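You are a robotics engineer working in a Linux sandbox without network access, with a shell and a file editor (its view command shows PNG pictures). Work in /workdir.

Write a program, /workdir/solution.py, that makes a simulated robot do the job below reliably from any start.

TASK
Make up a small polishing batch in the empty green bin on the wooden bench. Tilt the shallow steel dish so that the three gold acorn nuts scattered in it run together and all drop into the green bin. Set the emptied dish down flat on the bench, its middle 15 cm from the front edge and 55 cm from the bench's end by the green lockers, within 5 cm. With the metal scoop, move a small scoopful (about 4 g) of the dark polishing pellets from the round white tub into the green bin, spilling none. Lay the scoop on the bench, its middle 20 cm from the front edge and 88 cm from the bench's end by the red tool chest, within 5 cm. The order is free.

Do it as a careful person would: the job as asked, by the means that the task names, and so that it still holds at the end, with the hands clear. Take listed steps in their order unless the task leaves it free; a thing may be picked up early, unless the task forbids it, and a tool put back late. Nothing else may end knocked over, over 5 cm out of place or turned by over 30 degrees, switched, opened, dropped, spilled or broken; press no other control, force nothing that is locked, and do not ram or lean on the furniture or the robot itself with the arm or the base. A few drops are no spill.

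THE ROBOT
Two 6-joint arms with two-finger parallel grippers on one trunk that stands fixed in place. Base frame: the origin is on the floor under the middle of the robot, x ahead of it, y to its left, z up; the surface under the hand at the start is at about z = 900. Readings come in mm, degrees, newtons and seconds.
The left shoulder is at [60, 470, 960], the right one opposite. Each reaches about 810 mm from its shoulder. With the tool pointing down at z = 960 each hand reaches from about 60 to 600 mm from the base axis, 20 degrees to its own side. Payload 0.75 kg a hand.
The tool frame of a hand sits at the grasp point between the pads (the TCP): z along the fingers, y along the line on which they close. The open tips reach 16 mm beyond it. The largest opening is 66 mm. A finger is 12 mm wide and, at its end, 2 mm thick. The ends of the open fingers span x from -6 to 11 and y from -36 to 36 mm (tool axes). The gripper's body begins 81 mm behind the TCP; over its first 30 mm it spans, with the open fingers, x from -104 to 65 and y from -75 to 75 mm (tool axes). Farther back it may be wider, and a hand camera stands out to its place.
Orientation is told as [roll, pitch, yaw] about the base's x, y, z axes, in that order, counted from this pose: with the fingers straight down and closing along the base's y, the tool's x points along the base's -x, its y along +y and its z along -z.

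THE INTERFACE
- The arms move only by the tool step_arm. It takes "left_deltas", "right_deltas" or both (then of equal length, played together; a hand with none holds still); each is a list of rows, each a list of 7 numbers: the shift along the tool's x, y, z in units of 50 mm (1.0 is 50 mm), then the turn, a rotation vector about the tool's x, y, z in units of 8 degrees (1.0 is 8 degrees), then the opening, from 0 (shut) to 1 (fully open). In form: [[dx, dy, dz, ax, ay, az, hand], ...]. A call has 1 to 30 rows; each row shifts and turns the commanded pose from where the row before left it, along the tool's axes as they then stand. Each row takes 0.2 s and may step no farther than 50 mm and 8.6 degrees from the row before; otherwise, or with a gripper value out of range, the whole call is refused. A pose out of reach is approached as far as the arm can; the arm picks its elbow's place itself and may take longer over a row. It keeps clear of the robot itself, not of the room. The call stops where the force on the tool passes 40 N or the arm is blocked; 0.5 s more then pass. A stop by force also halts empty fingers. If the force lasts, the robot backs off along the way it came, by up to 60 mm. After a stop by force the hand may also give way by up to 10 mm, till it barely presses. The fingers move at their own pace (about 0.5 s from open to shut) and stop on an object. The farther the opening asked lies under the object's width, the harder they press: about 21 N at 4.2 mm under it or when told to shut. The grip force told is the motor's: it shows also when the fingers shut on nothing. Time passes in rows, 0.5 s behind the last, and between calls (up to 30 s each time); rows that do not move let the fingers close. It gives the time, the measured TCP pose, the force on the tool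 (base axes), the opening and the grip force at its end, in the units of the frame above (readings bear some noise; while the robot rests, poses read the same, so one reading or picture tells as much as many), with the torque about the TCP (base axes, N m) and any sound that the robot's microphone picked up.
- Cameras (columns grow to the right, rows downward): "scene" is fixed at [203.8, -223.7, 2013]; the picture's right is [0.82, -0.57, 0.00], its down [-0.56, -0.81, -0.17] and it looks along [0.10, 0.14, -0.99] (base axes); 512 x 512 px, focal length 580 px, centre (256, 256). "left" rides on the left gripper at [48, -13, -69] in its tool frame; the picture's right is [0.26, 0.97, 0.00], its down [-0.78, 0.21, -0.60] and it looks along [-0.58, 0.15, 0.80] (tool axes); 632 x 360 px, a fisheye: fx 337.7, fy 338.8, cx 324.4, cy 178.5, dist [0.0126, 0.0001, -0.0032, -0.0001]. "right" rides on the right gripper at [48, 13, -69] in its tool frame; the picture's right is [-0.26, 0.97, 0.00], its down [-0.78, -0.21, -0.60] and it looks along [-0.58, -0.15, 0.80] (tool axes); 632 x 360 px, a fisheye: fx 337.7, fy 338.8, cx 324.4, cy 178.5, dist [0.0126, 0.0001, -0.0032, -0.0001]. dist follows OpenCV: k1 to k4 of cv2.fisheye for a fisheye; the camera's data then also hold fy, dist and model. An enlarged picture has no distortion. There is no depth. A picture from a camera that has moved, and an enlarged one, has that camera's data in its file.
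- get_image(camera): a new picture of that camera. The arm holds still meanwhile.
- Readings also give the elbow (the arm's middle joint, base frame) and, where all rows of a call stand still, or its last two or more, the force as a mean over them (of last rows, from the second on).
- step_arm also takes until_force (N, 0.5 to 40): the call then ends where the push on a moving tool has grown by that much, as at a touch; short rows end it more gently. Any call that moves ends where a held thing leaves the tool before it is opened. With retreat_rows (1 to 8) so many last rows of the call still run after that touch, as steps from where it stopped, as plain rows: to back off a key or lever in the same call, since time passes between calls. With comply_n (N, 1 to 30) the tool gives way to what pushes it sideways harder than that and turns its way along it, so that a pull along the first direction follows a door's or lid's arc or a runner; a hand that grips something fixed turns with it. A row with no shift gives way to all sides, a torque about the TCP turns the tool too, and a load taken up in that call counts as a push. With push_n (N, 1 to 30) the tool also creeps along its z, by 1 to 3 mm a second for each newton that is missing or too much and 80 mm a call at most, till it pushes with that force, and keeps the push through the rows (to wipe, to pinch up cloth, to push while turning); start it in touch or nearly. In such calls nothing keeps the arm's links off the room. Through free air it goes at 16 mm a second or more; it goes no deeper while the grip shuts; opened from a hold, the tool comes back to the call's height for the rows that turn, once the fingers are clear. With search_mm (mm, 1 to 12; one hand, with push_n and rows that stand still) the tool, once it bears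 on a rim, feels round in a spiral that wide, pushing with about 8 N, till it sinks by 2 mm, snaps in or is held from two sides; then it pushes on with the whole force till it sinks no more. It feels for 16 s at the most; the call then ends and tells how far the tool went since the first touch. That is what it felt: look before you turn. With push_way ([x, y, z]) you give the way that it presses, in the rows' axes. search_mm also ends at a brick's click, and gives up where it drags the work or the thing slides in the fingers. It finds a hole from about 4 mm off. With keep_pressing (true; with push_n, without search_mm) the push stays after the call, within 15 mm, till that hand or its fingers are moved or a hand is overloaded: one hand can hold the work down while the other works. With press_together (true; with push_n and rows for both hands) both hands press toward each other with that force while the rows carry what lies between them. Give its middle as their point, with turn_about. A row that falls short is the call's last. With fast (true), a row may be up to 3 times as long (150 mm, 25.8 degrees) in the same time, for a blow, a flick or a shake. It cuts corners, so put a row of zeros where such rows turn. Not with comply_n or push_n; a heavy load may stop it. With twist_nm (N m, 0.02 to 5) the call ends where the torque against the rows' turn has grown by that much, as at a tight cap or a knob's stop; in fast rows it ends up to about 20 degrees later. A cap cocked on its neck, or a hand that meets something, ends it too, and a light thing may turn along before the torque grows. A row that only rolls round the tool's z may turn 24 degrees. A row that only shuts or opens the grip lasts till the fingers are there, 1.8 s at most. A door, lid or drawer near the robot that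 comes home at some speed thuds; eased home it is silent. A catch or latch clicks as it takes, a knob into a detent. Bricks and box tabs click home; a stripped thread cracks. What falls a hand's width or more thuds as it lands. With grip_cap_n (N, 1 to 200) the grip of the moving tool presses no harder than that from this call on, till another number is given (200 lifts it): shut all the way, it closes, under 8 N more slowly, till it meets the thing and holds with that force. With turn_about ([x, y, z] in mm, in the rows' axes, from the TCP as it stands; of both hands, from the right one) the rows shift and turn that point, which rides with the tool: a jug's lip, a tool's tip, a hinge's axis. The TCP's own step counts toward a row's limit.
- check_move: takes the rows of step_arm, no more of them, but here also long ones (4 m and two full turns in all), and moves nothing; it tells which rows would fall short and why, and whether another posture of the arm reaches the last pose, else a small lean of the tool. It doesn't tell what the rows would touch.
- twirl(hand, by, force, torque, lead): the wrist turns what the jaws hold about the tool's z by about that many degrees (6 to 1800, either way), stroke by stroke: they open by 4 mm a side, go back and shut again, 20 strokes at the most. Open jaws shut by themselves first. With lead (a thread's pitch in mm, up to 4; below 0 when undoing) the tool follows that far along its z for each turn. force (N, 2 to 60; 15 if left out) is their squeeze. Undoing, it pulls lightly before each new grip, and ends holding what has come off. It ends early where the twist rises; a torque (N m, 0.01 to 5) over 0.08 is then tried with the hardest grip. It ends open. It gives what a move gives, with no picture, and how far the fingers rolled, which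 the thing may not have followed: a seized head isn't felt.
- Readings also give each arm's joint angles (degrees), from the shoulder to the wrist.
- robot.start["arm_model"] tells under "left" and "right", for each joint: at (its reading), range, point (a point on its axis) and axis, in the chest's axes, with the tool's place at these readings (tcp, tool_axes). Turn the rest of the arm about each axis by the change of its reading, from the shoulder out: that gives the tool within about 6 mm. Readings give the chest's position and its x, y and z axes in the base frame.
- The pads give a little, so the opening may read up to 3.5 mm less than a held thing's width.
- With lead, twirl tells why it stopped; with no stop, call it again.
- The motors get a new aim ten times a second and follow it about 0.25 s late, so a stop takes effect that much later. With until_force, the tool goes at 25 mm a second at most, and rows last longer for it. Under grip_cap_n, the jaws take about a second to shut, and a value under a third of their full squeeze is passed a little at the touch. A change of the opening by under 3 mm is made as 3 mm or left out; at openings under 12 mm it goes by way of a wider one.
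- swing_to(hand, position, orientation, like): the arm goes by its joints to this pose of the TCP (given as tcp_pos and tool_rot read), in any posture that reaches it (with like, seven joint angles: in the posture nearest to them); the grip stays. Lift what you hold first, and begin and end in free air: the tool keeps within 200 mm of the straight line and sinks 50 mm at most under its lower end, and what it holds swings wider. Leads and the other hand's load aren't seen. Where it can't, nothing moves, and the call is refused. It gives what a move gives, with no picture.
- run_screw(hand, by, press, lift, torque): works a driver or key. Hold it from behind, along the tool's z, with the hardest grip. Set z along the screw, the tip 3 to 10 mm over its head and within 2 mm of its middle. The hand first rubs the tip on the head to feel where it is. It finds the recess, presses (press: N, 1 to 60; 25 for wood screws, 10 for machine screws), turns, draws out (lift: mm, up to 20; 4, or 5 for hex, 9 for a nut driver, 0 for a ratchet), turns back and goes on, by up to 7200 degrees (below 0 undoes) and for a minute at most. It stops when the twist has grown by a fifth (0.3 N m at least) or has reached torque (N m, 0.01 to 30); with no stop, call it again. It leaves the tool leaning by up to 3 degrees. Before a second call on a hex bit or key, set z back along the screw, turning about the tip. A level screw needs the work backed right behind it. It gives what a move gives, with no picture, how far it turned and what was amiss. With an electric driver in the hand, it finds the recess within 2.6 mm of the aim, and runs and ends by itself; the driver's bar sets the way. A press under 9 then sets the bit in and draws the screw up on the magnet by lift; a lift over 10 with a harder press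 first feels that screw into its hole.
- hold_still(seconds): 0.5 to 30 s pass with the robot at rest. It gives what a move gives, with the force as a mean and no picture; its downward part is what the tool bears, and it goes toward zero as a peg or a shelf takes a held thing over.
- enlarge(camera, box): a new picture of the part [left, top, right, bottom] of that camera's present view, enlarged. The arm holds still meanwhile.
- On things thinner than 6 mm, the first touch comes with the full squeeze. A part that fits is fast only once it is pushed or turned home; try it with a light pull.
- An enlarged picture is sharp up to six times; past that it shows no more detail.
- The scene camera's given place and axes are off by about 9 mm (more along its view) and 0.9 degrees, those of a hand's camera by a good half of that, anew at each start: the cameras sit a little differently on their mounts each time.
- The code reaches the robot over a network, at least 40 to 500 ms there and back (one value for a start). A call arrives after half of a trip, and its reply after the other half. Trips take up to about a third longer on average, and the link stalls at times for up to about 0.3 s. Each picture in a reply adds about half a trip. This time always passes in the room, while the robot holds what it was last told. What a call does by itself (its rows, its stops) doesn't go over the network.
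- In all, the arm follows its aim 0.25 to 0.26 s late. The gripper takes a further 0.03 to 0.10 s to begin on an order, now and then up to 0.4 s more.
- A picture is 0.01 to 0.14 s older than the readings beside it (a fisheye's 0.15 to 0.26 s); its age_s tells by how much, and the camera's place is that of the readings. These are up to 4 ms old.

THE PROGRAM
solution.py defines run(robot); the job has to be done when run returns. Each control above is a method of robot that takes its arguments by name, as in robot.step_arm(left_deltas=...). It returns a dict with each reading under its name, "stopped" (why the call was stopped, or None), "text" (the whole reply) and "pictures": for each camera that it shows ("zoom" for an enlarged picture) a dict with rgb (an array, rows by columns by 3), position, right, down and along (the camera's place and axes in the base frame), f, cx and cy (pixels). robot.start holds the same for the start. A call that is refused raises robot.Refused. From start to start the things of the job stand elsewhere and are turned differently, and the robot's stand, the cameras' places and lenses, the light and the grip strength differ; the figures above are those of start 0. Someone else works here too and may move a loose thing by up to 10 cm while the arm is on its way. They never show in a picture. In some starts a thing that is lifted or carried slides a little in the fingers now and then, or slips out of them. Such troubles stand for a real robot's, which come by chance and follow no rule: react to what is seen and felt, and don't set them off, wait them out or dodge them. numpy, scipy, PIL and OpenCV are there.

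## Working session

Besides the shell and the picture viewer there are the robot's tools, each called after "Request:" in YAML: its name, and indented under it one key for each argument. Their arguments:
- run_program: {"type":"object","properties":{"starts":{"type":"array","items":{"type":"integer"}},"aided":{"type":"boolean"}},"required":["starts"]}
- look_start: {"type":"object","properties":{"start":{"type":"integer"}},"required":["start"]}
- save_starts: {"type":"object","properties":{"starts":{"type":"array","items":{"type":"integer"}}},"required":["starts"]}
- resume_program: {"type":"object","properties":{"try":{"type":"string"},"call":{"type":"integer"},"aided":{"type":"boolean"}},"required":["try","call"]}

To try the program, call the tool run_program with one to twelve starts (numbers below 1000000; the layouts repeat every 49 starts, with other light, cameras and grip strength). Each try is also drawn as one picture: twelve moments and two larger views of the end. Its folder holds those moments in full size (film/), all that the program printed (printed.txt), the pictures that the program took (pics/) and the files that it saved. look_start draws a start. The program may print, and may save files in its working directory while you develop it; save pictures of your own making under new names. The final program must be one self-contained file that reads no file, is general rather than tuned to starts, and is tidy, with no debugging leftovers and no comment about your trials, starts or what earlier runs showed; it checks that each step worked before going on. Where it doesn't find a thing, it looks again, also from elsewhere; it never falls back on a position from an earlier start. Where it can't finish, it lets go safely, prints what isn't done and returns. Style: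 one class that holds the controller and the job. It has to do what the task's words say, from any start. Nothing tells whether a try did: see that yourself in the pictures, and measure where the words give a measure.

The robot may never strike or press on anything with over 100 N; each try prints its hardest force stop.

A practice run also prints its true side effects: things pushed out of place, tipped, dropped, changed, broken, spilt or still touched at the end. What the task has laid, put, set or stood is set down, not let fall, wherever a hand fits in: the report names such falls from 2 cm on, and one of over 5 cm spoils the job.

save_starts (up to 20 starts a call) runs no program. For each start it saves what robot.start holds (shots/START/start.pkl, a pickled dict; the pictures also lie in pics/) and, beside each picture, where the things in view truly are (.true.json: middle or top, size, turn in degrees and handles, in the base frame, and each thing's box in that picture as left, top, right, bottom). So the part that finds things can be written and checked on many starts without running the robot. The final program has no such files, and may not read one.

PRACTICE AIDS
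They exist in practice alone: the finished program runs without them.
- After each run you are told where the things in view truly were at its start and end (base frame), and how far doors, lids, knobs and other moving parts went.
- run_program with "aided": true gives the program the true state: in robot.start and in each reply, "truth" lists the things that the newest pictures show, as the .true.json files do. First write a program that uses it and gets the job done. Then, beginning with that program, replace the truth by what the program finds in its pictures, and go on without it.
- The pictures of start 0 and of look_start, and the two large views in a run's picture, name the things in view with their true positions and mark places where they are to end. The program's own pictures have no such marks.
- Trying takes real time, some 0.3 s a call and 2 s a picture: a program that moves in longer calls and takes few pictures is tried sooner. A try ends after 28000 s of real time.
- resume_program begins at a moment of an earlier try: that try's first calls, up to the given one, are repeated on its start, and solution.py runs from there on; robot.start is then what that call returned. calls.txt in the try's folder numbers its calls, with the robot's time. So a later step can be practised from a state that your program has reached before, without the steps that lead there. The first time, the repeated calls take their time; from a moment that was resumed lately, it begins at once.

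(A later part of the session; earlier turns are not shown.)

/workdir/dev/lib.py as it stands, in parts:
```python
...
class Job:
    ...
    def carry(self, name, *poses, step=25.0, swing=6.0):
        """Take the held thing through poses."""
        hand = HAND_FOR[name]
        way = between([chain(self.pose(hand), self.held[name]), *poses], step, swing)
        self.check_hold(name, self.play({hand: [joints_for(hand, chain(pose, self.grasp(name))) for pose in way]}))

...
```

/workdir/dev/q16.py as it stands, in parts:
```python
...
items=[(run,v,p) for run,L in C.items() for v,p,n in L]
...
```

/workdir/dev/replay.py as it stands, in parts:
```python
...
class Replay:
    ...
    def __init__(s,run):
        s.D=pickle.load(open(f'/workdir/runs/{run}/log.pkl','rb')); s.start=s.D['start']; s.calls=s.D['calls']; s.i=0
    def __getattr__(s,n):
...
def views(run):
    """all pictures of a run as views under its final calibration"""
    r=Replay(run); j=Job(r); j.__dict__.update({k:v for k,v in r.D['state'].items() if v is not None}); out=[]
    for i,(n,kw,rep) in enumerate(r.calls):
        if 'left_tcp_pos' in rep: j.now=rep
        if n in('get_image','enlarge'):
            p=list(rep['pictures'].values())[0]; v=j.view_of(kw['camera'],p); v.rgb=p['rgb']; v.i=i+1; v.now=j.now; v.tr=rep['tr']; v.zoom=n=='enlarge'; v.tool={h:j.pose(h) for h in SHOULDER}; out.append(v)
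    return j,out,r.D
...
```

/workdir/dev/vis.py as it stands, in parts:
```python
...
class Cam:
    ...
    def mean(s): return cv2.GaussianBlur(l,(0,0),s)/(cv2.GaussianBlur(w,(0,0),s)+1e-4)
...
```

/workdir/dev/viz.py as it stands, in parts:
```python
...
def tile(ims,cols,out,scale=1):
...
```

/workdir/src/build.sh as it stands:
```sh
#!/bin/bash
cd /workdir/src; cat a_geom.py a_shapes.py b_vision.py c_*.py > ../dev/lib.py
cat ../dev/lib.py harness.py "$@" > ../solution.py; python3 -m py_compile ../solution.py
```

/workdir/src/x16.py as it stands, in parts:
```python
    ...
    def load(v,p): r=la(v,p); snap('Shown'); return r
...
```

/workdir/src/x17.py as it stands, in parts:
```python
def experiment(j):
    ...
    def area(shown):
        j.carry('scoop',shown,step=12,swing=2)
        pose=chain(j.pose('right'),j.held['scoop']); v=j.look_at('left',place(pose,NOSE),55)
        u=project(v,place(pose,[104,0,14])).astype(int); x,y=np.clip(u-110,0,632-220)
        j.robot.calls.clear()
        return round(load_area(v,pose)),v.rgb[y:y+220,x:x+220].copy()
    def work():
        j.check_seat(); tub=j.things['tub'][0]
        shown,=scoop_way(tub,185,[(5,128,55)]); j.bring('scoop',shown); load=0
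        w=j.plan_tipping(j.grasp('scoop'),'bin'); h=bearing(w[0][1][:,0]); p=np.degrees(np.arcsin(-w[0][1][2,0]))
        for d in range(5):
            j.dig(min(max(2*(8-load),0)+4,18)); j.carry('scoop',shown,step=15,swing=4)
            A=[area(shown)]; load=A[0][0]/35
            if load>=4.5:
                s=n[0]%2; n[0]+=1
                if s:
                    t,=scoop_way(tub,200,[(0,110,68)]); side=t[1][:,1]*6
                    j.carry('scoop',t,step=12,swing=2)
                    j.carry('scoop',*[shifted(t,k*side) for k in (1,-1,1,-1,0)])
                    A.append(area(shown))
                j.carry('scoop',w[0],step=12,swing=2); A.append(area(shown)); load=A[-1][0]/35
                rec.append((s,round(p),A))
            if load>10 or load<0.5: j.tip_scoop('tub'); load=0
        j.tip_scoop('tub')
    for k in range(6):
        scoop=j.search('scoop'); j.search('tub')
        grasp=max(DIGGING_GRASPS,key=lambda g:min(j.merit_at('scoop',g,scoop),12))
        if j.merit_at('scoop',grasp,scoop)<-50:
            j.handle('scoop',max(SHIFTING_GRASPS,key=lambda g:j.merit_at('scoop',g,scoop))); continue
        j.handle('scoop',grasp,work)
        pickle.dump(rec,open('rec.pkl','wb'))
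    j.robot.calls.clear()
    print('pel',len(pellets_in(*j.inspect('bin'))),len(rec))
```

Request:
run_program:
  starts: [181,165,186,142,127,121,102,138,129,107]
  aided: true

```text
start 181: the program ran to its end; ended at 1491 s after 728 calls; force stops 0; side effects: none; picture: runs/041_start181/film.png
truly, at the start (base frame, mm): parts dish middle [470.0, 200.0, 912.0], turned 0.0 degrees; finished bin middle [471.0, 19.0, 930.0], turned 88.0 degrees; tarnished acorn nut middle [440.0, 220.0, 919.0], turned 0.0 degrees; tarnished acorn nut middle [470.0, 175.0, 919.0], turned 0.0 degrees; tarnished acorn nut middle [500.0, 220.0, 919.0], turned 0.0 degrees; main bench top top [730.0, -200.0, 900.0], turned -90.0 degrees; flour scoop middle [442.0, -418.0, 921.0], turned -99.0 degrees; tub of tumbling media middle [470.0, -140.0, 940.0], turned 0.0 degrees; idle screw middle [649.0, -350.0, 970.0], turned to 0.0 degrees (shut 0.0, open 180.0); bearing drawer middle [490.0, -444.0, 767.0], slid to 0.0 (shut 0.0, open 304.0); carburettor top middle [700.0, -350.0, 1025.0], turned -90.0 degrees; relay drawer middle [490.0, 533.0, 767.0], slid to 0.0 (shut 0.0, open 304.0); new spark plug middle [690.0, 460.0, 944.0], turned 0.0 degrees; used spark plug middle [690.0, 420.0, 944.0], turned 0.0 degrees
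truly, at the end (base frame, mm): parts dish middle [470.0, 200.0, 912.0], turned 0.0 degrees; finished bin middle [471.0, 19.0, 930.0], turned 88.0 degrees; tarnished acorn nut middle [440.0, 220.0, 919.0], turned 0.0 degrees; tarnished acorn nut middle [470.0, 175.0, 919.0], turned 0.0 degrees; tarnished acorn nut middle [500.0, 220.0, 919.0], turned 0.0 degrees; main bench top top [730.0, -200.0, 900.0], turned -90.0 degrees; flour scoop middle [537.0, -368.0, 921.0], turned 61.0 degrees; tub of tumbling media middle [470.0, -140.0, 940.0], turned 0.0 degrees
truly, parts that move: idle screw turns from 0 (shut) to 180 (open) degrees: 0 at the start, 0 to 0 on the way, 0 at the end; bearing drawer slides from 0 (shut) to 304 (open) mm: 0 at the start, 0 to 0 on the way, 0 at the end; relay drawer slides from 0 (shut) to 304 (open) mm: 0 at the start, 0 to 0 on the way, 0 at the end; choke knob slides from 0 (shut) to 15 (open) mm: -0 at the start, -0 to -0 on the way, -0 at the end; fuse drawer slides from 0 (shut) to 304 (open) mm: 0 at the start, 0 to 0 on the way, 0 at the end; voltage dial turns from 0 (shut) to 180 (open) degrees: 0 at the start, 0 to 0 on the way, 0 at the end; supply switch turns from 0 (shut) to 50 (open) degrees: -0 at the start, -0 to -0 on the way, -0 at the end
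pel 2 27

start 165: the program ran to its end; ended at 1435 s after 688 calls; force stops 0; side effects: none; picture: runs/041_start165/film.png
truly, at the start (base frame, mm): parts dish middle [470.0, 250.0, 912.0], turned 0.0 degrees; finished bin middle [470.0, 80.0, 930.0], turned 90.0 degrees; tarnished acorn nut middle [440.0, 270.0, 919.0], turned 0.0 degrees; tarnished acorn nut middle [470.0, 225.0, 919.0], turned 0.0 degrees; tarnished acorn nut middle [500.0, 270.0, 919.0], turned 0.0 degrees; main bench top top [730.0, -150.0, 900.0], turned -90.0 degrees; flour scoop middle [434.0, -311.0, 921.0], turned 23.0 degrees; tub of tumbling media middle [417.0, -77.0, 940.0], turned 89.0 degrees; idle screw middle [649.0, -300.0, 970.0], turned to 0.0 degrees (shut 0.0, open 180.0); bearing drawer middle [490.0, -394.0, 767.0], slid to 0.0 (shut 0.0, open 304.0); used spark plug middle [690.0, 470.0, 944.0], turned 0.0 degrees; sooty spark plug middle [690.0, 430.0, 944.0], turned 0.0 degrees; new spark plug middle [690.0, 510.0, 944.0], turned 0.0 degrees
truly, at the end (base frame, mm): parts dish middle [470.0, 250.0, 912.0], turned 0.0 degrees; finished bin middle [470.0, 80.0, 930.0], turned 90.0 degrees; tarnished acorn nut middle [440.0, 270.0, 919.0], turned 0.0 degrees; tarnished acorn nut middle [470.0, 225.0, 919.0], turned 0.0 degrees; tarnished acorn nut middle [500.0, 270.0, 919.0], turned 0.0 degrees; main bench top top [730.0, -150.0, 900.0], turned -90.0 degrees; flour scoop middle [530.0, -310.0, 921.0], turned 150.0 degrees; tub of tumbling media middle [417.0, -77.0, 940.0], turned 89.0 degrees
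truly, parts that move: idle screw turns from 0 (shut) to 180 (open) degrees: 0 at the start, 0 to 0 on the way, 0 at the end; bearing drawer slides from 0 (shut) to 304 (open) mm: 0 at the start, 0 to 0 on the way, 0 at the end; choke knob slides from 0 (shut) to 15 (open) mm: -0 at the start, -0 to -0 on the way, -0 at the end; fuse drawer slides from 0 (shut) to 304 (open) mm: 0 at the start, 0 to 0 on the way, 0 at the end; relay drawer slides from 0 (shut) to 304 (open) mm: 0 at the start, 0 to 0 on the way, 0 at the end; voltage dial turns from 0 (shut) to 180 (open) degrees: 0 at the start, 0 to 0 on the way, 0 at the end; supply switch turns from 0 (shut) to 50 (open) degrees: -0 at the start, -0 to -0 on the way, -0 at the end
pel 0 22

start 186: the program ran to its end; ended at 1370 s after 653 calls; force stops 0; side effects: spilled 1 ml, and the words allow no drop; picture: runs/041_start186/film.png
truly, at the start (base frame, mm): parts dish middle [420.0, 250.0, 912.0], turned 0.0 degrees; finished bin middle [420.0, 80.0, 930.0], turned 90.0 degrees; tarnished acorn nut middle [390.0, 270.0, 919.0], turned 0.0 degrees; tarnished acorn nut middle [420.0, 225.0, 919.0], turned 0.0 degrees; tarnished acorn nut middle [450.0, 270.0, 919.0], turned 0.0 degrees; main bench top top [680.0, -150.0, 900.0], turned -90.0 degrees; flour scoop middle [437.0, -280.0, 921.0], turned -154.0 degrees; tub of tumbling media middle [420.0, -90.0, 940.0], turned 0.0 degrees; idle screw middle [599.0, -300.0, 970.0], turned to 0.0 degrees (shut 0.0, open 180.0); used spark plug middle [640.0, 470.0, 944.0], turned 0.0 degrees; new spark plug middle [640.0, 510.0, 944.0], turned 0.0 degrees; sooty spark plug middle [640.0, 430.0, 944.0], turned 0.0 degrees; horn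 fuse middle [650.0, -464.0, 937.0], turned -90.0 degrees; lamp fuse middle [650.0, -510.0, 937.0], turned -90.0 degrees; carburettor top middle [650.0, -300.0, 1025.0], turned -90.0 degrees; fan fuse middle [650.0, -556.0, 937.0], turned -90.0 degrees
truly, at the end (base frame, mm): parts dish middle [420.0, 250.0, 912.0], turned 0.0 degrees; finished bin middle [420.0, 80.0, 930.0], turned 90.0 degrees; tarnished acorn nut middle [390.0, 270.0, 919.0], turned 0.0 degrees; tarnished acorn nut middle [420.0, 225.0, 919.0], turned 0.0 degrees; tarnished acorn nut middle [450.0, 270.0, 919.0], turned 0.0 degrees; main bench top top [680.0, -150.0, 900.0], turned -90.0 degrees; flour scoop middle [484.0, -314.0, 921.0], turned 45.0 degrees; tub of tumbling media middle [444.0, -80.0, 940.0], turned -3.0 degrees
truly, parts that move: idle screw turns from 0 (shut) to 180 (open) degrees: 0 at the start, 0 to 0 on the way, 0 at the end; bearing drawer slides from 0 (shut) to 304 (open) mm: 0 at the start, 0 to 0 on the way, 0 at the end; choke knob slides from 0 (shut) to 15 (open) mm: -0 at the start, -0 to -0 on the way, -0 at the end; fuse drawer slides from 0 (shut) to 304 (open) mm: 0 at the start, 0 to 0 on the way, 0 at the end; relay drawer slides from 0 (shut) to 304 (open) mm: 0 at the start, 0 to 0 on the way, 0 at the end; voltage dial turns from 0 (shut) to 180 (open) degrees: 0 at the start, 0 to 0 on the way, 0 at the end; supply switch turns from 0 (shut) to 50 (open) degrees: -0 at the start, -0 to -0 on the way, -0 at the end
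Interrupted: the scoop has been moved
pel 6 24

start 142: the program ran to its end; ended at 1372 s after 553 calls; force stops 0; side effects: spilled 1 ml, and the words allow no drop; media scoop was dropped, not set down; flour scoop was let fall 9 cm into its place; picture: runs/041_start142/film.png
truly, at the start (base frame, mm): parts dish middle [420.0, 200.0, 912.0], turned 0.0 degrees; finished bin middle [438.0, 28.0, 930.0], turned -84.0 degrees; tarnished acorn nut middle [390.0, 220.0, 919.0], turned 0.0 degrees; tarnished acorn nut middle [420.0, 175.0, 919.0], turned 0.0 degrees; tarnished acorn nut middle [450.0, 220.0, 919.0], turned 0.0 degrees; flour scoop middle [453.0, -432.0, 921.0], turned 56.0 degrees; tub of tumbling media middle [420.0, -140.0, 940.0], turned 0.0 degrees; idle screw middle [599.0, -350.0, 970.0], turned to 0.0 degrees (shut 0.0, open 180.0); carburettor top middle [650.0, -350.0, 1025.0], turned -90.0 degrees; new spark plug middle [640.0, 460.0, 944.0], turned 0.0 degrees; used spark plug middle [640.0, 420.0, 944.0], turned 0.0 degrees; sooty spark plug middle [640.0, 380.0, 944.0], turned 0.0 degrees; horn fuse middle [650.0, -514.0, 937.0], turned -90.0 degrees; bearing drawer middle [440.0, -444.0, 767.0], slid to 0.0 (shut 0.0, open 304.0); choke knob middle [678.0, -388.0, 998.0], slid to -0.0 (shut 0.0, open 15.0); relay drawer middle [440.0, 533.0, 767.0], slid to 0.0 (shut 0.0, open 304.0)
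truly, at the end (base frame, mm): parts dish middle [420.0, 200.0, 912.0], turned 0.0 degrees; finished bin middle [438.0, 28.0, 930.0], turned -84.0 degrees; tarnished acorn nut middle [390.0, 220.0, 919.0], turned 0.0 degrees; tarnished acorn nut middle [420.0, 175.0, 919.0], turned 0.0 degrees; tarnished acorn nut middle [450.0, 220.0, 919.0], turned 0.0 degrees; flour scoop middle [540.0, -119.0, 996.0], turned 8.0 degrees; tub of tumbling media middle [442.0, -148.0, 940.0], turned 3.0 degrees
truly, parts that move: idle screw turns from 0 (shut) to 180 (open) degrees: 0 at the start, 0 to 0 on the way, 0 at the end; bearing drawer slides from 0 (shut) to 304 (open) mm: 0 at the start, 0 to 0 on the way, 0 at the end; choke knob slides from 0 (shut) to 15 (open) mm: -0 at the start, -0 to -0 on the way, -0 at the end; relay drawer slides from 0 (shut) to 304 (open) mm: 0 at the start, 0 to 0 on the way, 0 at the end; voltage dial turns from 0 (shut) to 180 (open) degrees: 0 at the start, 0 to 0 on the way, 0 at the end; fuse drawer slides from 0 (shut) to 304 (open) mm: 0 at the start, 0 to 0 on the way, 0 at the end; supply switch turns from 0 (shut) to 50 (open) degrees: -0 at the start, -0 to -0 on the way, -0 at the end
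STOP 19 row 5 (right hand): the held thing left the tool; the comma
Interrupted: the scoop is not in the hand
STOP 42 row 6 (right hand): the held thing left the tool; the comma
Interrupted: the scoop is not in the hand
STOP 6 row 8 (right hand): the held thing left the tool; the comma
Interrupted: the scoop is not in the hand
pel 2 19

start 127: the program ran to its end; ended at 1526 s after 669 calls; force stops 0; side effects: none; picture: runs/041_start127/film.png
truly, at the start (base frame, mm): parts dish middle [370.0, 250.0, 912.0], turned 0.0 degrees; finished bin middle [370.0, 80.0, 930.0], turned 90.0 degrees; tarnished acorn nut middle [340.0, 270.0, 919.0], turned 0.0 degrees; tarnished acorn nut middle [370.0, 225.0, 919.0], turned 0.0 degrees; tarnished acorn nut middle [400.0, 270.0, 919.0], turned 0.0 degrees; main bench top top [630.0, -150.0, 900.0], turned -90.0 degrees; flour scoop middle [304.0, -340.0, 921.0], turned -60.0 degrees; tub of tumbling media middle [370.0, -77.0, 940.0], turned 93.0 degrees; idle screw middle [549.0, -300.0, 970.0], turned to 0.0 degrees (shut 0.0, open 180.0); used spark plug middle [590.0, 470.0, 944.0], turned 0.0 degrees; sooty spark plug middle [590.0, 430.0, 944.0], turned 0.0 degrees; new spark plug middle [590.0, 510.0, 944.0], turned 0.0 degrees; carburettor top middle [600.0, -300.0, 1025.0], turned -90.0 degrees; horn fuse middle [600.0, -464.0, 937.0], turned -90.0 degrees; lamp fuse middle [600.0, -510.0, 937.0], turned -90.0 degrees; fan fuse middle [600.0, -556.0, 937.0], turned -90.0 degrees
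truly, at the end (base frame, mm): parts dish middle [370.0, 250.0, 912.0], turned 0.0 degrees; finished bin middle [370.0, 80.0, 930.0], turned 90.0 degrees; tarnished acorn nut middle [340.0, 270.0, 919.0], turned 0.0 degrees; tarnished acorn nut middle [370.0, 225.0, 919.0], turned 0.0 degrees; tarnished acorn nut middle [400.0, 270.0, 919.0], turned 0.0 degrees; main bench top top [630.0, -150.0, 900.0], turned -90.0 degrees; flour scoop middle [431.0, -323.0, 921.0], turned 60.0 degrees; tub of tumbling media middle [370.0, -77.0, 940.0], turned 93.0 degrees
truly, parts that move: idle screw turns from 0 (shut) to 180 (open) degrees: 0 at the start, 0 to 0 on the way, 0 at the end; choke knob slides from 0 (shut) to 15 (open) mm: -0 at the start, -0 to -0 on the way, -0 at the end; bearing drawer slides from 0 (shut) to 304 (open) mm: 0 at the start, 0 to 0 on the way, 0 at the end; remote button slides from 0 (shut) to 5 (open) mm: -0 at the start, -0 to -0 on the way, -0 at the end; relay drawer slides from 0 (shut) to 304 (open) mm: 0 at the start, 0 to 0 on the way, 0 at the end; voltage dial turns from 0 (shut) to 180 (open) degrees: 0 at the start, 0 to 0 on the way, 0 at the end; fuse drawer slides from 0 (shut) to 304 (open) mm: 0 at the start, 0 to 0 on the way, 0 at the end; supply switch turns from 0 (shut) to 50 (open) degrees: -0 at the start, -0 to -0 on the way, -0 at the end
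pel 0 16

start 121: the program ran to its end; ended at 1702 s after 745 calls; force stops 0; side effects: none; picture: runs/041_start121/film.png
truly, at the start (base frame, mm): parts dish middle [420.0, 200.0, 912.0], turned 0.0 degrees; finished bin middle [420.0, 30.0, 930.0], turned 90.0 degrees; tarnished acorn nut middle [390.0, 220.0, 919.0], turned 0.0 degrees; tarnished acorn nut middle [420.0, 175.0, 919.0], turned 0.0 degrees; tarnished acorn nut middle [450.0, 220.0, 919.0], turned 0.0 degrees; main bench top top [680.0, -200.0, 900.0], turned -90.0 degrees; flour scoop middle [378.0, -437.0, 921.0], turned -111.0 degrees; tub of tumbling media middle [358.0, -150.0, 940.0], turned 86.0 degrees; idle screw middle [599.0, -350.0, 970.0], turned to 0.0 degrees (shut 0.0, open 180.0); carburettor top middle [650.0, -350.0, 1025.0], turned -90.0 degrees; new spark plug middle [640.0, 460.0, 944.0], turned 0.0 degrees; used spark plug middle [640.0, 420.0, 944.0], turned 0.0 degrees; horn fuse middle [650.0, -514.0, 937.0], turned -90.0 degrees; sooty spark plug middle [640.0, 380.0, 944.0], turned 0.0 degrees; bearing drawer middle [440.0, -444.0, 767.0], slid to 0.0 (shut 0.0, open 304.0); choke knob middle [678.0, -388.0, 998.0], slid to -0.0 (shut 0.0, open 15.0)
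truly, at the end (base frame, mm): parts dish middle [420.0, 200.0, 912.0], turned 0.0 degrees; finished bin middle [420.0, 30.0, 930.0], turned 90.0 degrees; tarnished acorn nut middle [390.0, 220.0, 919.0], turned 0.0 degrees; tarnished acorn nut middle [420.0, 175.0, 919.0], turned 0.0 degrees; tarnished acorn nut middle [450.0, 220.0, 919.0], turned 0.0 degrees; main bench top top [680.0, -200.0, 900.0], turned -90.0 degrees; flour scoop middle [480.0, -371.0, 921.0], turned -120.0 degrees; tub of tumbling media middle [358.0, -150.0, 940.0], turned 86.0 degrees
truly, parts that move: idle screw turns from 0 (shut) to 180 (open) degrees: 0 at the start, 0 to 0 on the way, 0 at the end; bearing drawer slides from 0 (shut) to 304 (open) mm: 0 at the start, 0 to 0 on the way, 0 at the end; choke knob slides from 0 (shut) to 15 (open) mm: -0 at the start, -0 to -0 on the way, -0 at the end; relay drawer slides from 0 (shut) to 304 (open) mm: 0 at the start, 0 to 0 on the way, 0 at the end; fuse drawer slides from 0 (shut) to 304 (open) mm: 0 at the start, 0 to 0 on the way, 0 at the end; supply switch turns from 0 (shut) to 50 (open) degrees: -0 at the start, -0 to -0 on the way, -0 at the end; voltage dial turns from 0 (shut) to 180 (open) degrees: 0 at the start, 0 to 0 on the way, 0 at the end
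pel 0 29

start 102: the program ran to its end; ended at 1709 s after 741 calls; force stops 0; side effects: spilled 1 ml, and the words allow no drop; picture: runs/041_start102/film.png
truly, at the start (base frame, mm): parts dish middle [370.0, 200.0, 912.0], turned 0.0 degrees; finished bin middle [389.0, 54.0, 930.0], turned -91.0 degrees; tarnished acorn nut middle [340.0, 220.0, 919.0], turned 0.0 degrees; tarnished acorn nut middle [370.0, 175.0, 919.0], turned 0.0 degrees; tarnished acorn nut middle [400.0, 220.0, 919.0], turned 0.0 degrees; main bench top top [630.0, -200.0, 900.0], turned -90.0 degrees; flour scoop middle [333.0, -329.0, 921.0], turned -16.0 degrees; tub of tumbling media middle [339.0, -138.0, 940.0], turned 10.0 degrees; idle screw middle [549.0, -350.0, 970.0], turned to 0.0 degrees (shut 0.0, open 180.0); carburettor top middle [600.0, -350.0, 1025.0], turned -90.0 degrees; new spark plug middle [590.0, 460.0, 944.0], turned 0.0 degrees; used spark plug middle [590.0, 420.0, 944.0], turned 0.0 degrees; horn fuse middle [600.0, -514.0, 937.0], turned -90.0 degrees; sooty spark plug middle [590.0, 380.0, 944.0], turned 0.0 degrees; choke knob middle [628.0, -388.0, 998.0], slid to -0.0 (shut 0.0, open 15.0); lamp fuse middle [600.0, -560.0, 937.0], turned -90.0 degrees
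truly, at the end (base frame, mm): parts dish middle [370.0, 200.0, 912.0], turned 0.0 degrees; finished bin middle [389.0, 54.0, 930.0], turned -91.0 degrees; tarnished acorn nut middle [340.0, 220.0, 919.0], turned 0.0 degrees; tarnished acorn nut middle [370.0, 175.0, 919.0], turned 0.0 degrees; tarnished acorn nut middle [400.0, 220.0, 919.0], turned 0.0 degrees; main bench top top [630.0, -200.0, 900.0], turned -90.0 degrees; flour scoop middle [443.0, -365.0, 921.0], turned 76.0 degrees; tub of tumbling media middle [339.0, -138.0, 940.0], turned 10.0 degrees
truly, parts that move: idle screw turns from 0 (shut) to 180 (open) degrees: 0 at the start, 0 to 0 on the way, 0 at the end; choke knob slides from 0 (shut) to 15 (open) mm: -0 at the start, -0 to -0 on the way, -0 at the end; remote button slides from 0 (shut) to 5 (open) mm: -0 at the start, -0 to -0 on the way, -0 at the end; bearing drawer slides from 0 (shut) to 304 (open) mm: 0 at the start, 0 to 0 on the way, 0 at the end; fuse drawer slides from 0 (shut) to 304 (open) mm: 0 at the start, 0 to 0 on the way, 0 at the end; voltage dial turns from 0 (shut) to 180 (open) degrees: 0 at the start, 0 to 0 on the way, 0 at the end; supply switch turns from 0 (shut) to 50 (open) degrees: -0 at the start, -0 to -0 on the way, -0 at the end
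pel 1 27

start 138: the program ran to its end; ended at 912 s after 456 calls; force stops 0; side effects: none; picture: runs/041_start138/film.png
truly, at the start (base frame, mm): parts dish middle [470.0, 200.0, 912.0], turned 0.0 degrees; finished bin middle [483.0, 35.0, 930.0], turned -77.0 degrees; tarnished acorn nut middle [440.0, 220.0, 919.0], turned 0.0 degrees; tarnished acorn nut middle [470.0, 175.0, 919.0], turned 0.0 degrees; tarnished acorn nut middle [500.0, 220.0, 919.0], turned 0.0 degrees; main bench top top [730.0, -200.0, 900.0], turned -90.0 degrees; flour scoop middle [455.0, -414.0, 921.0], turned -93.0 degrees; tub of tumbling media middle [475.0, -151.0, 940.0], turned 84.0 degrees; relay drawer middle [490.0, 533.0, 767.0], slid to 0.0 (shut 0.0, open 304.0); new spark plug middle [690.0, 460.0, 944.0], turned 0.0 degrees; used spark plug middle [690.0, 420.0, 944.0], turned 0.0 degrees
truly, at the end (base frame, mm): parts dish middle [470.0, 200.0, 912.0], turned 0.0 degrees; finished bin middle [483.0, 35.0, 930.0], turned -77.0 degrees; tarnished acorn nut middle [440.0, 220.0, 919.0], turned 0.0 degrees; tarnished acorn nut middle [470.0, 175.0, 919.0], turned 0.0 degrees; tarnished acorn nut middle [500.0, 220.0, 919.0], turned 0.0 degrees; main bench top top [730.0, -200.0, 900.0], turned -90.0 degrees; flour scoop middle [517.0, -371.0, 921.0], turned -136.0 degrees; tub of tumbling media middle [483.0, -152.0, 940.0], turned 87.0 degrees
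truly, parts that move: relay drawer slides from 0 (shut) to 304 (open) mm: 0 at the start, 0 to 0 on the way, 0 at the end; idle screw turns from 0 (shut) to 180 (open) degrees: 0 at the start, 0 to 0 on the way, 0 at the end; bearing drawer slides from 0 (shut) to 304 (open) mm: 0 at the start, 0 to 0 on the way, 0 at the end; choke knob slides from 0 (shut) to 15 (open) mm: -0 at the start, -0 to -0 on the way, -0 at the end; fuse drawer slides from 0 (shut) to 304 (open) mm: 0 at the start, 0 to 0 on the way, 0 at the end; voltage dial turns from 0 (shut) to 180 (open) degrees: 0 at the start, 0 to 0 on the way, 0 at the end; supply switch turns from 0 (shut) to 50 (open) degrees: -0 at the start, -0 to -0 on the way, -0 at the end
STOP 38 row 4 (right hand): the held thing left the tool; the comma
Interrupted: the scoop is not in the hand
STOP 63 row 4 (right hand): the held thing left the tool; the comma
Interrupted: the scoop is not in the hand
Interrupted: the scoop has slid in the fingers
pel 1 11

start 129: the program ran to its end; ended at 1459 s after 647 calls; force stops 0; side effects: none; picture: runs/041_start129/film.png
truly, at the start (base frame, mm): parts dish middle [420.0, 200.0, 912.0], turned 0.0 degrees; finished bin middle [420.0, 30.0, 930.0], turned 90.0 degrees; tarnished acorn nut middle [390.0, 220.0, 919.0], turned 0.0 degrees; tarnished acorn nut middle [420.0, 175.0, 919.0], turned 0.0 degrees; tarnished acorn nut middle [450.0, 220.0, 919.0], turned 0.0 degrees; main bench top top [680.0, -200.0, 900.0], turned -90.0 degrees; flour scoop middle [439.0, -360.0, 921.0], turned -100.0 degrees; tub of tumbling media middle [341.0, -142.0, 940.0], turned 87.0 degrees; idle screw middle [599.0, -350.0, 970.0], turned to 0.0 degrees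 (shut 0.0, open 180.0); carburettor top middle [650.0, -350.0, 1025.0], turned -90.0 degrees; new spark plug middle [640.0, 460.0, 944.0], turned 0.0 degrees; used spark plug middle [640.0, 420.0, 944.0], turned 0.0 degrees; sooty spark plug middle [640.0, 380.0, 944.0], turned 0.0 degrees; horn fuse middle [650.0, -514.0, 937.0], turned -90.0 degrees; bearing drawer middle [440.0, -444.0, 767.0], slid to 0.0 (shut 0.0, open 304.0); choke knob middle [678.0, -388.0, 998.0], slid to -0.0 (shut 0.0, open 15.0)
truly, at the end (base frame, mm): parts dish middle [420.0, 200.0, 912.0], turned 0.0 degrees; finished bin middle [420.0, 30.0, 930.0], turned 90.0 degrees; tarnished acorn nut middle [390.0, 220.0, 919.0], turned 0.0 degrees; tarnished acorn nut middle [420.0, 175.0, 919.0], turned 0.0 degrees; tarnished acorn nut middle [450.0, 220.0, 919.0], turned 0.0 degrees; main bench top top [680.0, -200.0, 900.0], turned -90.0 degrees; flour scoop middle [487.0, -365.0, 921.0], turned -136.0 degrees; tub of tumbling media middle [355.0, -147.0, 940.0], turned 89.0 degrees
truly, parts that move: idle screw turns from 0 (shut) to 180 (open) degrees: 0 at the start, 0 to 0 on the way, 0 at the end; bearing drawer slides from 0 (shut) to 304 (open) mm: 0 at the start, 0 to 0 on the way, 0 at the end; choke knob slides from 0 (shut) to 15 (open) mm: -0 at the start, -0 to -0 on the way, -0 at the end; relay drawer slides from 0 (shut) to 304 (open) mm: 0 at the start, 0 to 0 on the way, 0 at the end; fuse drawer slides from 0 (shut) to 304 (open) mm: 0 at the start, 0 to 0 on the way, 0 at the end; supply switch turns from 0 (shut) to 50 (open) degrees: -0 at the start, -0 to -0 on the way, -0 at the end; voltage dial turns from 0 (shut) to 180 (open) degrees: 0 at the start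, 0 to 0 on the way, 0 at the end
Interrupted: the scoop has slid in the fingers
pel 0 24

start 107: the program ran to its end; ended at 1362 s after 670 calls; force stops 0; side effects: none; picture: runs/041_start107/film.png
truly, at the start (base frame, mm): parts dish middle [470.0, 200.0, 912.0], turned 0.0 degrees; finished bin middle [430.0, 33.0, 930.0], turned -82.0 degrees; tarnished acorn nut middle [440.0, 220.0, 919.0], turned 0.0 degrees; tarnished acorn nut middle [470.0, 175.0, 919.0], turned 0.0 degrees; tarnished acorn nut middle [500.0, 220.0, 919.0], turned 0.0 degrees; flour scoop middle [521.0, -349.0, 921.0], turned -32.0 degrees; tub of tumbling media middle [448.0, -153.0, 940.0], turned 95.0 degrees; idle screw middle [649.0, -350.0, 970.0], turned to 0.0 degrees (shut 0.0, open 180.0); bearing drawer middle [490.0, -444.0, 767.0], slid to 0.0 (shut 0.0, open 304.0); relay drawer middle [490.0, 533.0, 767.0], slid to 0.0 (shut 0.0, open 304.0); carburettor top middle [700.0, -350.0, 1025.0], turned -90.0 degrees; new spark plug middle [690.0, 460.0, 944.0], turned 0.0 degrees; used spark plug middle [690.0, 420.0, 944.0], turned 0.0 degrees
truly, at the end (base frame, mm): parts dish middle [470.0, 200.0, 912.0], turned 0.0 degrees; finished bin middle [430.0, 33.0, 930.0], turned -82.0 degrees; tarnished acorn nut middle [440.0, 220.0, 919.0], turned 0.0 degrees; tarnished acorn nut middle [470.0, 175.0, 919.0], turned 0.0 degrees; tarnished acorn nut middle [500.0, 220.0, 919.0], turned 0.0 degrees; flour scoop middle [529.0, -367.0, 921.0], turned 44.0 degrees; tub of tumbling media middle [448.0, -153.0, 940.0], turned 95.0 degrees
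truly, parts that move: idle screw turns from 0 (shut) to 180 (open) degrees: 0 at the start, 0 to 0 on the way, 0 at the end; bearing drawer slides from 0 (shut) to 304 (open) mm: 0 at the start, 0 to 0 on the way, 0 at the end; relay drawer slides from 0 (shut) to 304 (open) mm: 0 at the start, 0 to 0 on the way, 0 at the end; choke knob slides from 0 (shut) to 15 (open) mm: -0 at the start, -0 to -0 on the way, -0 at the end; fuse drawer slides from 0 (shut) to 304 (open) mm: 0 at the start, 0 to 0 on the way, 0 at the end; voltage dial turns from 0 (shut) to 180 (open) degrees: 0 at the start, 0 to 0 on the way, 0 at the end; supply switch turns from 0 (shut) to 50 (open) degrees: -0 at the start, -0 to -0 on the way, -0 at the end
Interrupted: the scoop has been moved
pel 10 25
```

```bash
cd /workdir/dev; cat > u26.py <<'E'
from replay import *
import glob,sys,os
tot={}; ims=[]
for d in sorted(glob.glob('/workdir/runs/%s*'%sys.argv[1])):
    rec=pickle.load(open(glob.glob(d+'/**/rec.pkl',recursive=True)[0],'rb')); s=[]
    for k,p,A in rec:
        a=[x[0] for x in A]; dl=np.diff(a)
        s.append('%d:%d'%(k,a[0])+''.join('%+d'%x for x in dl))
        tot.setdefault(k,[]).append(dl)
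        if dl[-1]<-22 and len(ims)<40:
            im=np.hstack([A[-2][1],A[-1][1]]); cv2.putText(im,'%s s%d %d'%(d[-3:],k,dl[-1]),(3,18),0,.6,(255,0,0),2); ims.append(im)
    print(d[-3:],'p',p,*s)
for k,v in tot.items(): v=np.array(v); print(k,len(v),'loss<-22',(v<-22).sum(0),'gain>22',(v>22).sum(0),'mean',v.mean(0))
if os.path.exists('m.png'): os.remove('m.png')
tile(ims,4,'m.png',1)
E
python3 u26.py 041
```

```text
102 p 65 0:186+4 1:370-12+18 0:275-21 1:379-10+13 0:217+5 1:356+1-41 0:340-22 1:343+0+10 0:211+13 1:201+2+8 0:217+16 1:352+0+10 0:266+10 1:284+0+19 0:294+14 1:342+1+12 0:298-33 1:284+16+11 0:175+12 1:270+1-13 0:272+10 1:277+3+12 0:270+18 1:294-4+19 0:302+24 1:317+1+17 0:319-11
107 p 65 0:253+13 1:216-3+6 0:298+8 1:365-1-32 0:414-36 1:242-2-42 0:422-78 1:398-10+13 0:367+9 1:191-5+7 0:303+8 1:274-7+9 0:273+6 1:273-3+4 0:285-1 1:327-1+4 0:390+5 1:241-1+5 0:401-89 1:351-4+10 0:338-3 1:324-5+5 0:379-35 1:340+4+10 0:349+9
121 p 65 0:194+12 1:323-3+14 0:346+13 1:310-4+10 0:314+9 1:393-5+8 0:250+6 1:261-1+4 0:246+7 1:304+8-3 0:223+10 1:239+3+6 0:246+5 1:296-8+6 0:278+12 1:308+8+4 0:359+4 1:233+0+2 0:311+21 1:158+0+0 0:313+7 1:413-2+16 0:204+3 1:388-2+6 0:254+12 1:332+3+14 0:264+6 1:303+0+11 0:288+10
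127 p 65 0:374+8 1:212-3+26 0:210+14 1:196-14+12 0:196+2 1:228-18+10 0:160-2 1:192-8+8 0:184-1 1:209-11+20 0:208+7 1:217-16+23 0:208+5 1:224+2+18 0:244+0 1:226-6+13
129 p 65 0:183-1 1:230+6+6 0:315+14 1:303+2+3 0:324+24 1:214+0+5 0:257+1 1:273+2+7 0:300-38 1:291-11+9 0:285+9 1:327-7+11 0:332+6 1:324+5-5 0:324+4 1:263-73+2 0:285+8 1:334+2+18 0:351+0 1:323+3-9 0:325+16 1:264-4+14 0:290-2 1:354-8-27
138 p 70 0:211+1 1:374-7+33 0:215+2 1:251-8+7 0:363-1 1:256-9-7 0:280+0 1:295-5+12 0:368-33 1:306-6+15 0:306+11
142 p 65 0:337-3 1:376+0-52 0:343+8 1:251-3+1 0:313-38 1:361-7+6 0:246+6 1:335+3-75 0:313+1 1:386-3+13 0:294-68 1:198-3+1 0:229+6 1:310+8-32 0:222+2 1:364+0+12 0:226+6 1:270-11-3 0:280-38
165 p 75 0:246+7 1:241+2+11 0:260-1 1:177-11+15 0:196+6 1:328-10-24 0:272+0 1:183-15+15 0:202+2 1:239-47+2 0:195+7 1:332-12+17 0:338+4 1:434-7-60 0:290+5 1:288-1-5 0:174+8 1:231-25+18 0:237+0 1:240-7+11 0:221-71 1:183-14+13
181 p 65 0:165+11 1:166+1+7 0:340+4 1:282-2+6 0:312+6 1:301-5+18 0:351-2 1:343+1+8 0:186+5 1:220-3+13 0:165-17 1:391+8+1 0:233-1 1:220+2+6 0:374-105 1:278-5+24 0:266+3 1:298-1+19 0:282+9 1:286+4+9 0:361+11 1:229+0+3 0:324+12 1:219-7+15 0:324-41 1:300+1+7 0:368+10
186 p 70 0:377-73 1:425-3-31 0:287-46 1:330-6+5 0:340-5 1:301-3+2 0:322-54 1:380-8+0 0:359-6 1:274-4-12 0:365-66 1:301-5-5 0:330-7 1:308-8-36 0:395-6 1:336-11+11 0:314+3 1:357-5-10 0:337-1 1:286-10-62 0:299-7 1:240-5+3 0:282-3 1:276-8-7
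0 115 loss<-22 [17] gain>22 [2] mean [-4.1]
1 109 loss<-22 [ 3 12] gain>22 [0 4] mean [-4.4  2.7]
```

View /workdir/dev/m.png

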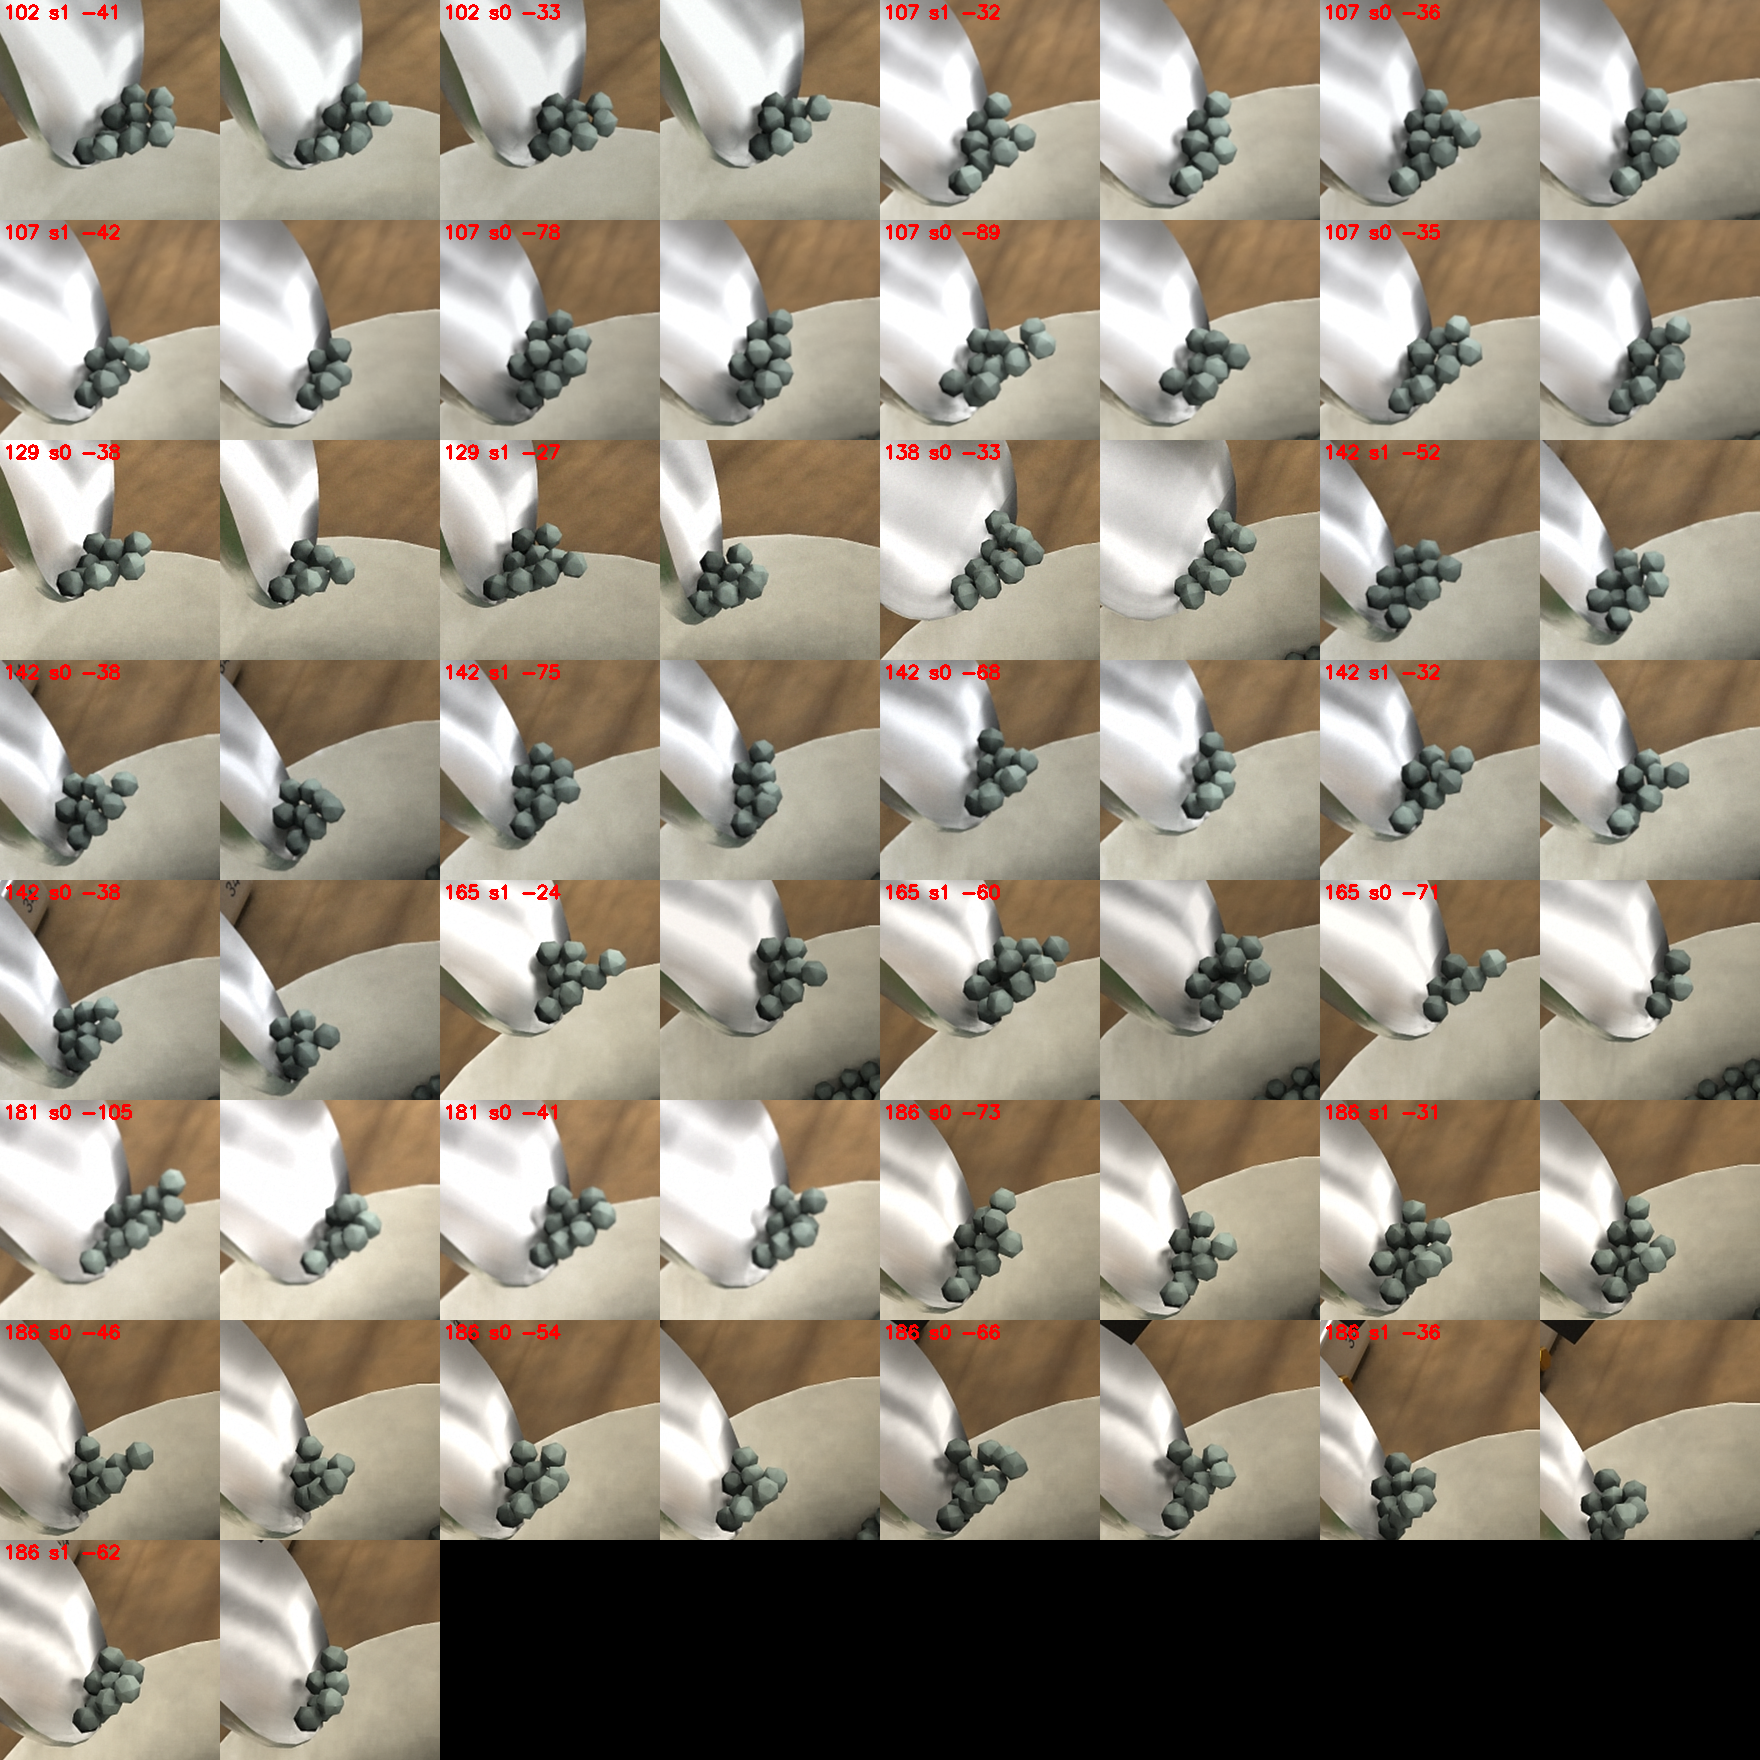

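```bash
cd /workdir/dev; ls ../runs/041_start186 ; ls ../runs/041_start186/pics | tail -8; cat > u27.py <<'E'
from replay import *
import glob,sys,os
ims=[]
for d in sorted(glob.glob('/workdir/runs/%s*'%sys.argv[1])):
    C=pickle.load(open(d+'/log.pkl','rb'))['calls']
    k=[c for c in C if c[0]=='enlarge' and c[1]['camera']=='left'][-1]
    im=np.uint8(255*(k[2]['pictures']['zoom']['rgb']/255.)**.7); im=np.ascontiguousarray(im[:460]); cv2.putText(im,d[-3:],(3,22),0,.8,(255,255,0),2); ims.append(im)
if os.path.exists('m.png'): os.remove('m.png')
tile(ims,4,'m.png',.72)
E
python3 u27.py 041
```

```text
calls.txt
film
film.png
log.pkl
pics
printed.txt
rec.pkl
solution.py
675_left.json
675_left.png
681_right.json
681_right.png
689_zoom.json
689_zoom.png
691_zoom.json
691_zoom.png
```

View /workdir/dev/m.png

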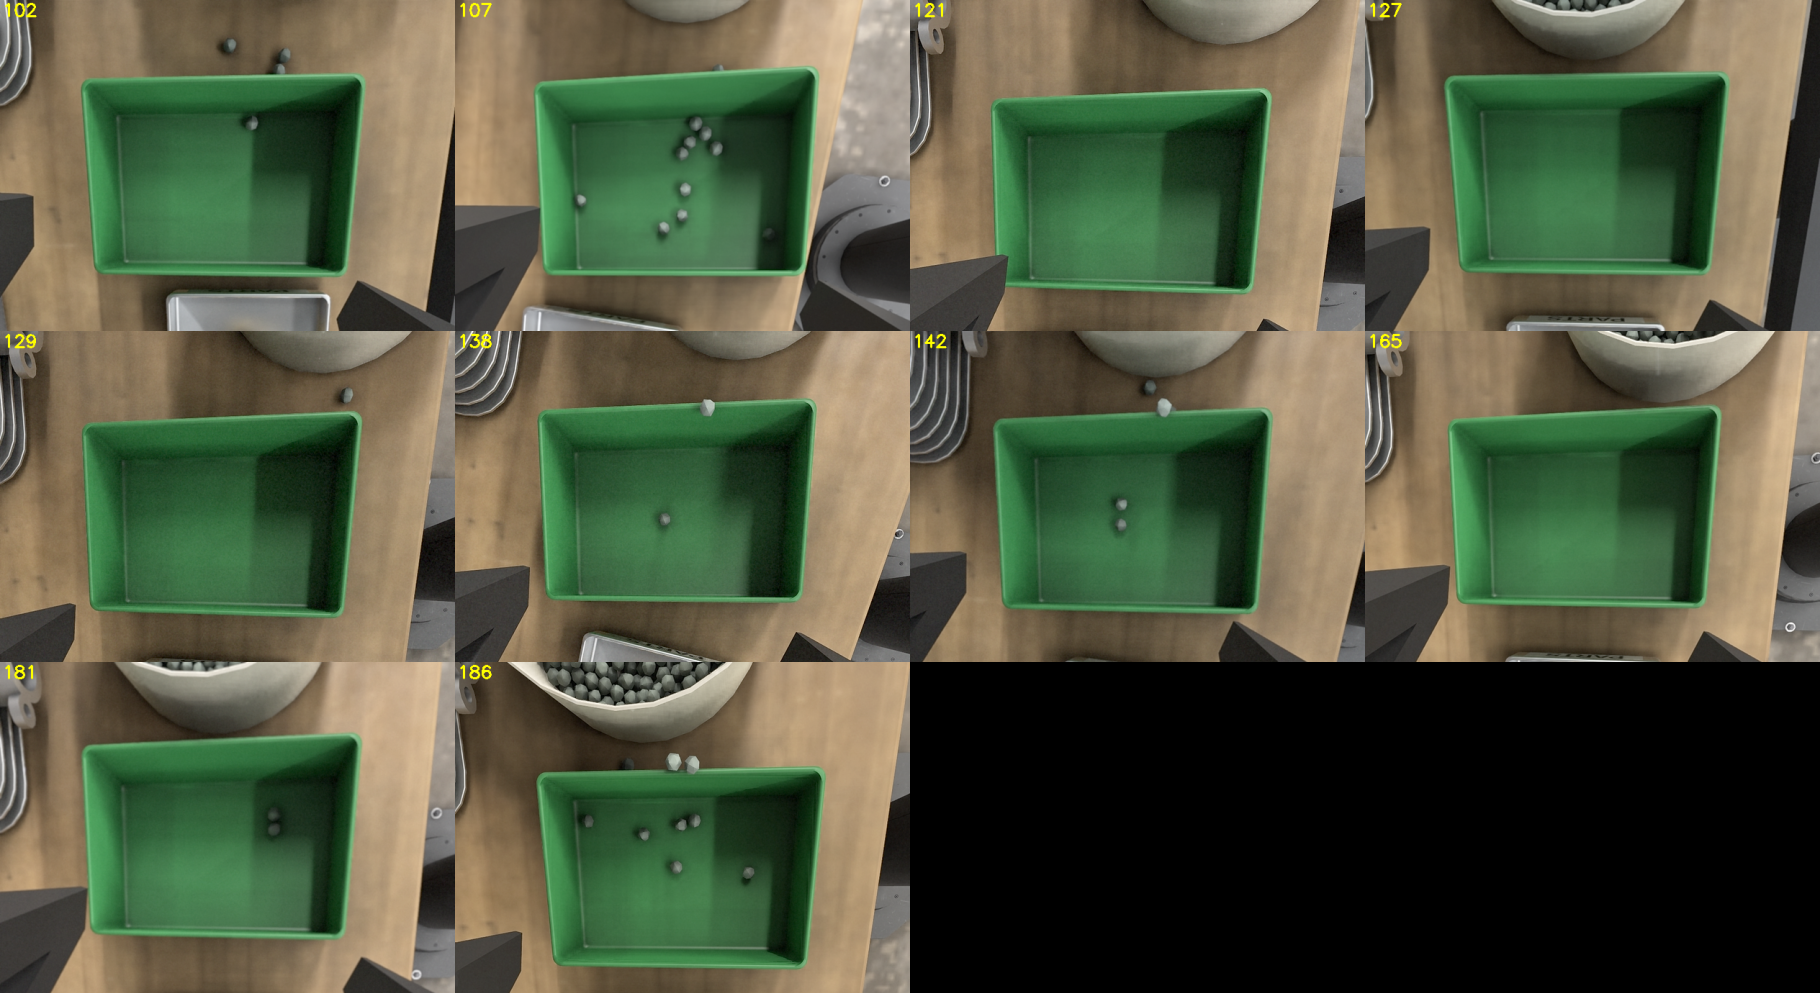

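```bash
cd /workdir/src; python3 - <<'E'
s=open('x17.py').read()
a=s.index("            if load>=4.5:"); b=s.index("            if load>10 or")
s=s[:a]+'''            if load>=6.5:
                s=n[0]%2; n[0]+=1; k=(5,2.5)[s]
                j.carry('scoop',w[0],step=k,swing=k/6); j.carry('scoop',shown,step=k,swing=k/6); A.append(area(shown)); load=A[-1][0]/35
                rec.append((s,round(p),A))
'''+s[b:]
s=s.replace("min(max(2*(8-load),0)+4,18)","min(max(2*(9-load),0)+4,18)").replace('range(6)','range(5)')
open('x18.py','w').write(s)
E
./build.sh x18.py; rm -rf ../runs/041*/pics ../runs/041*/film
```

```text
(no output)
```

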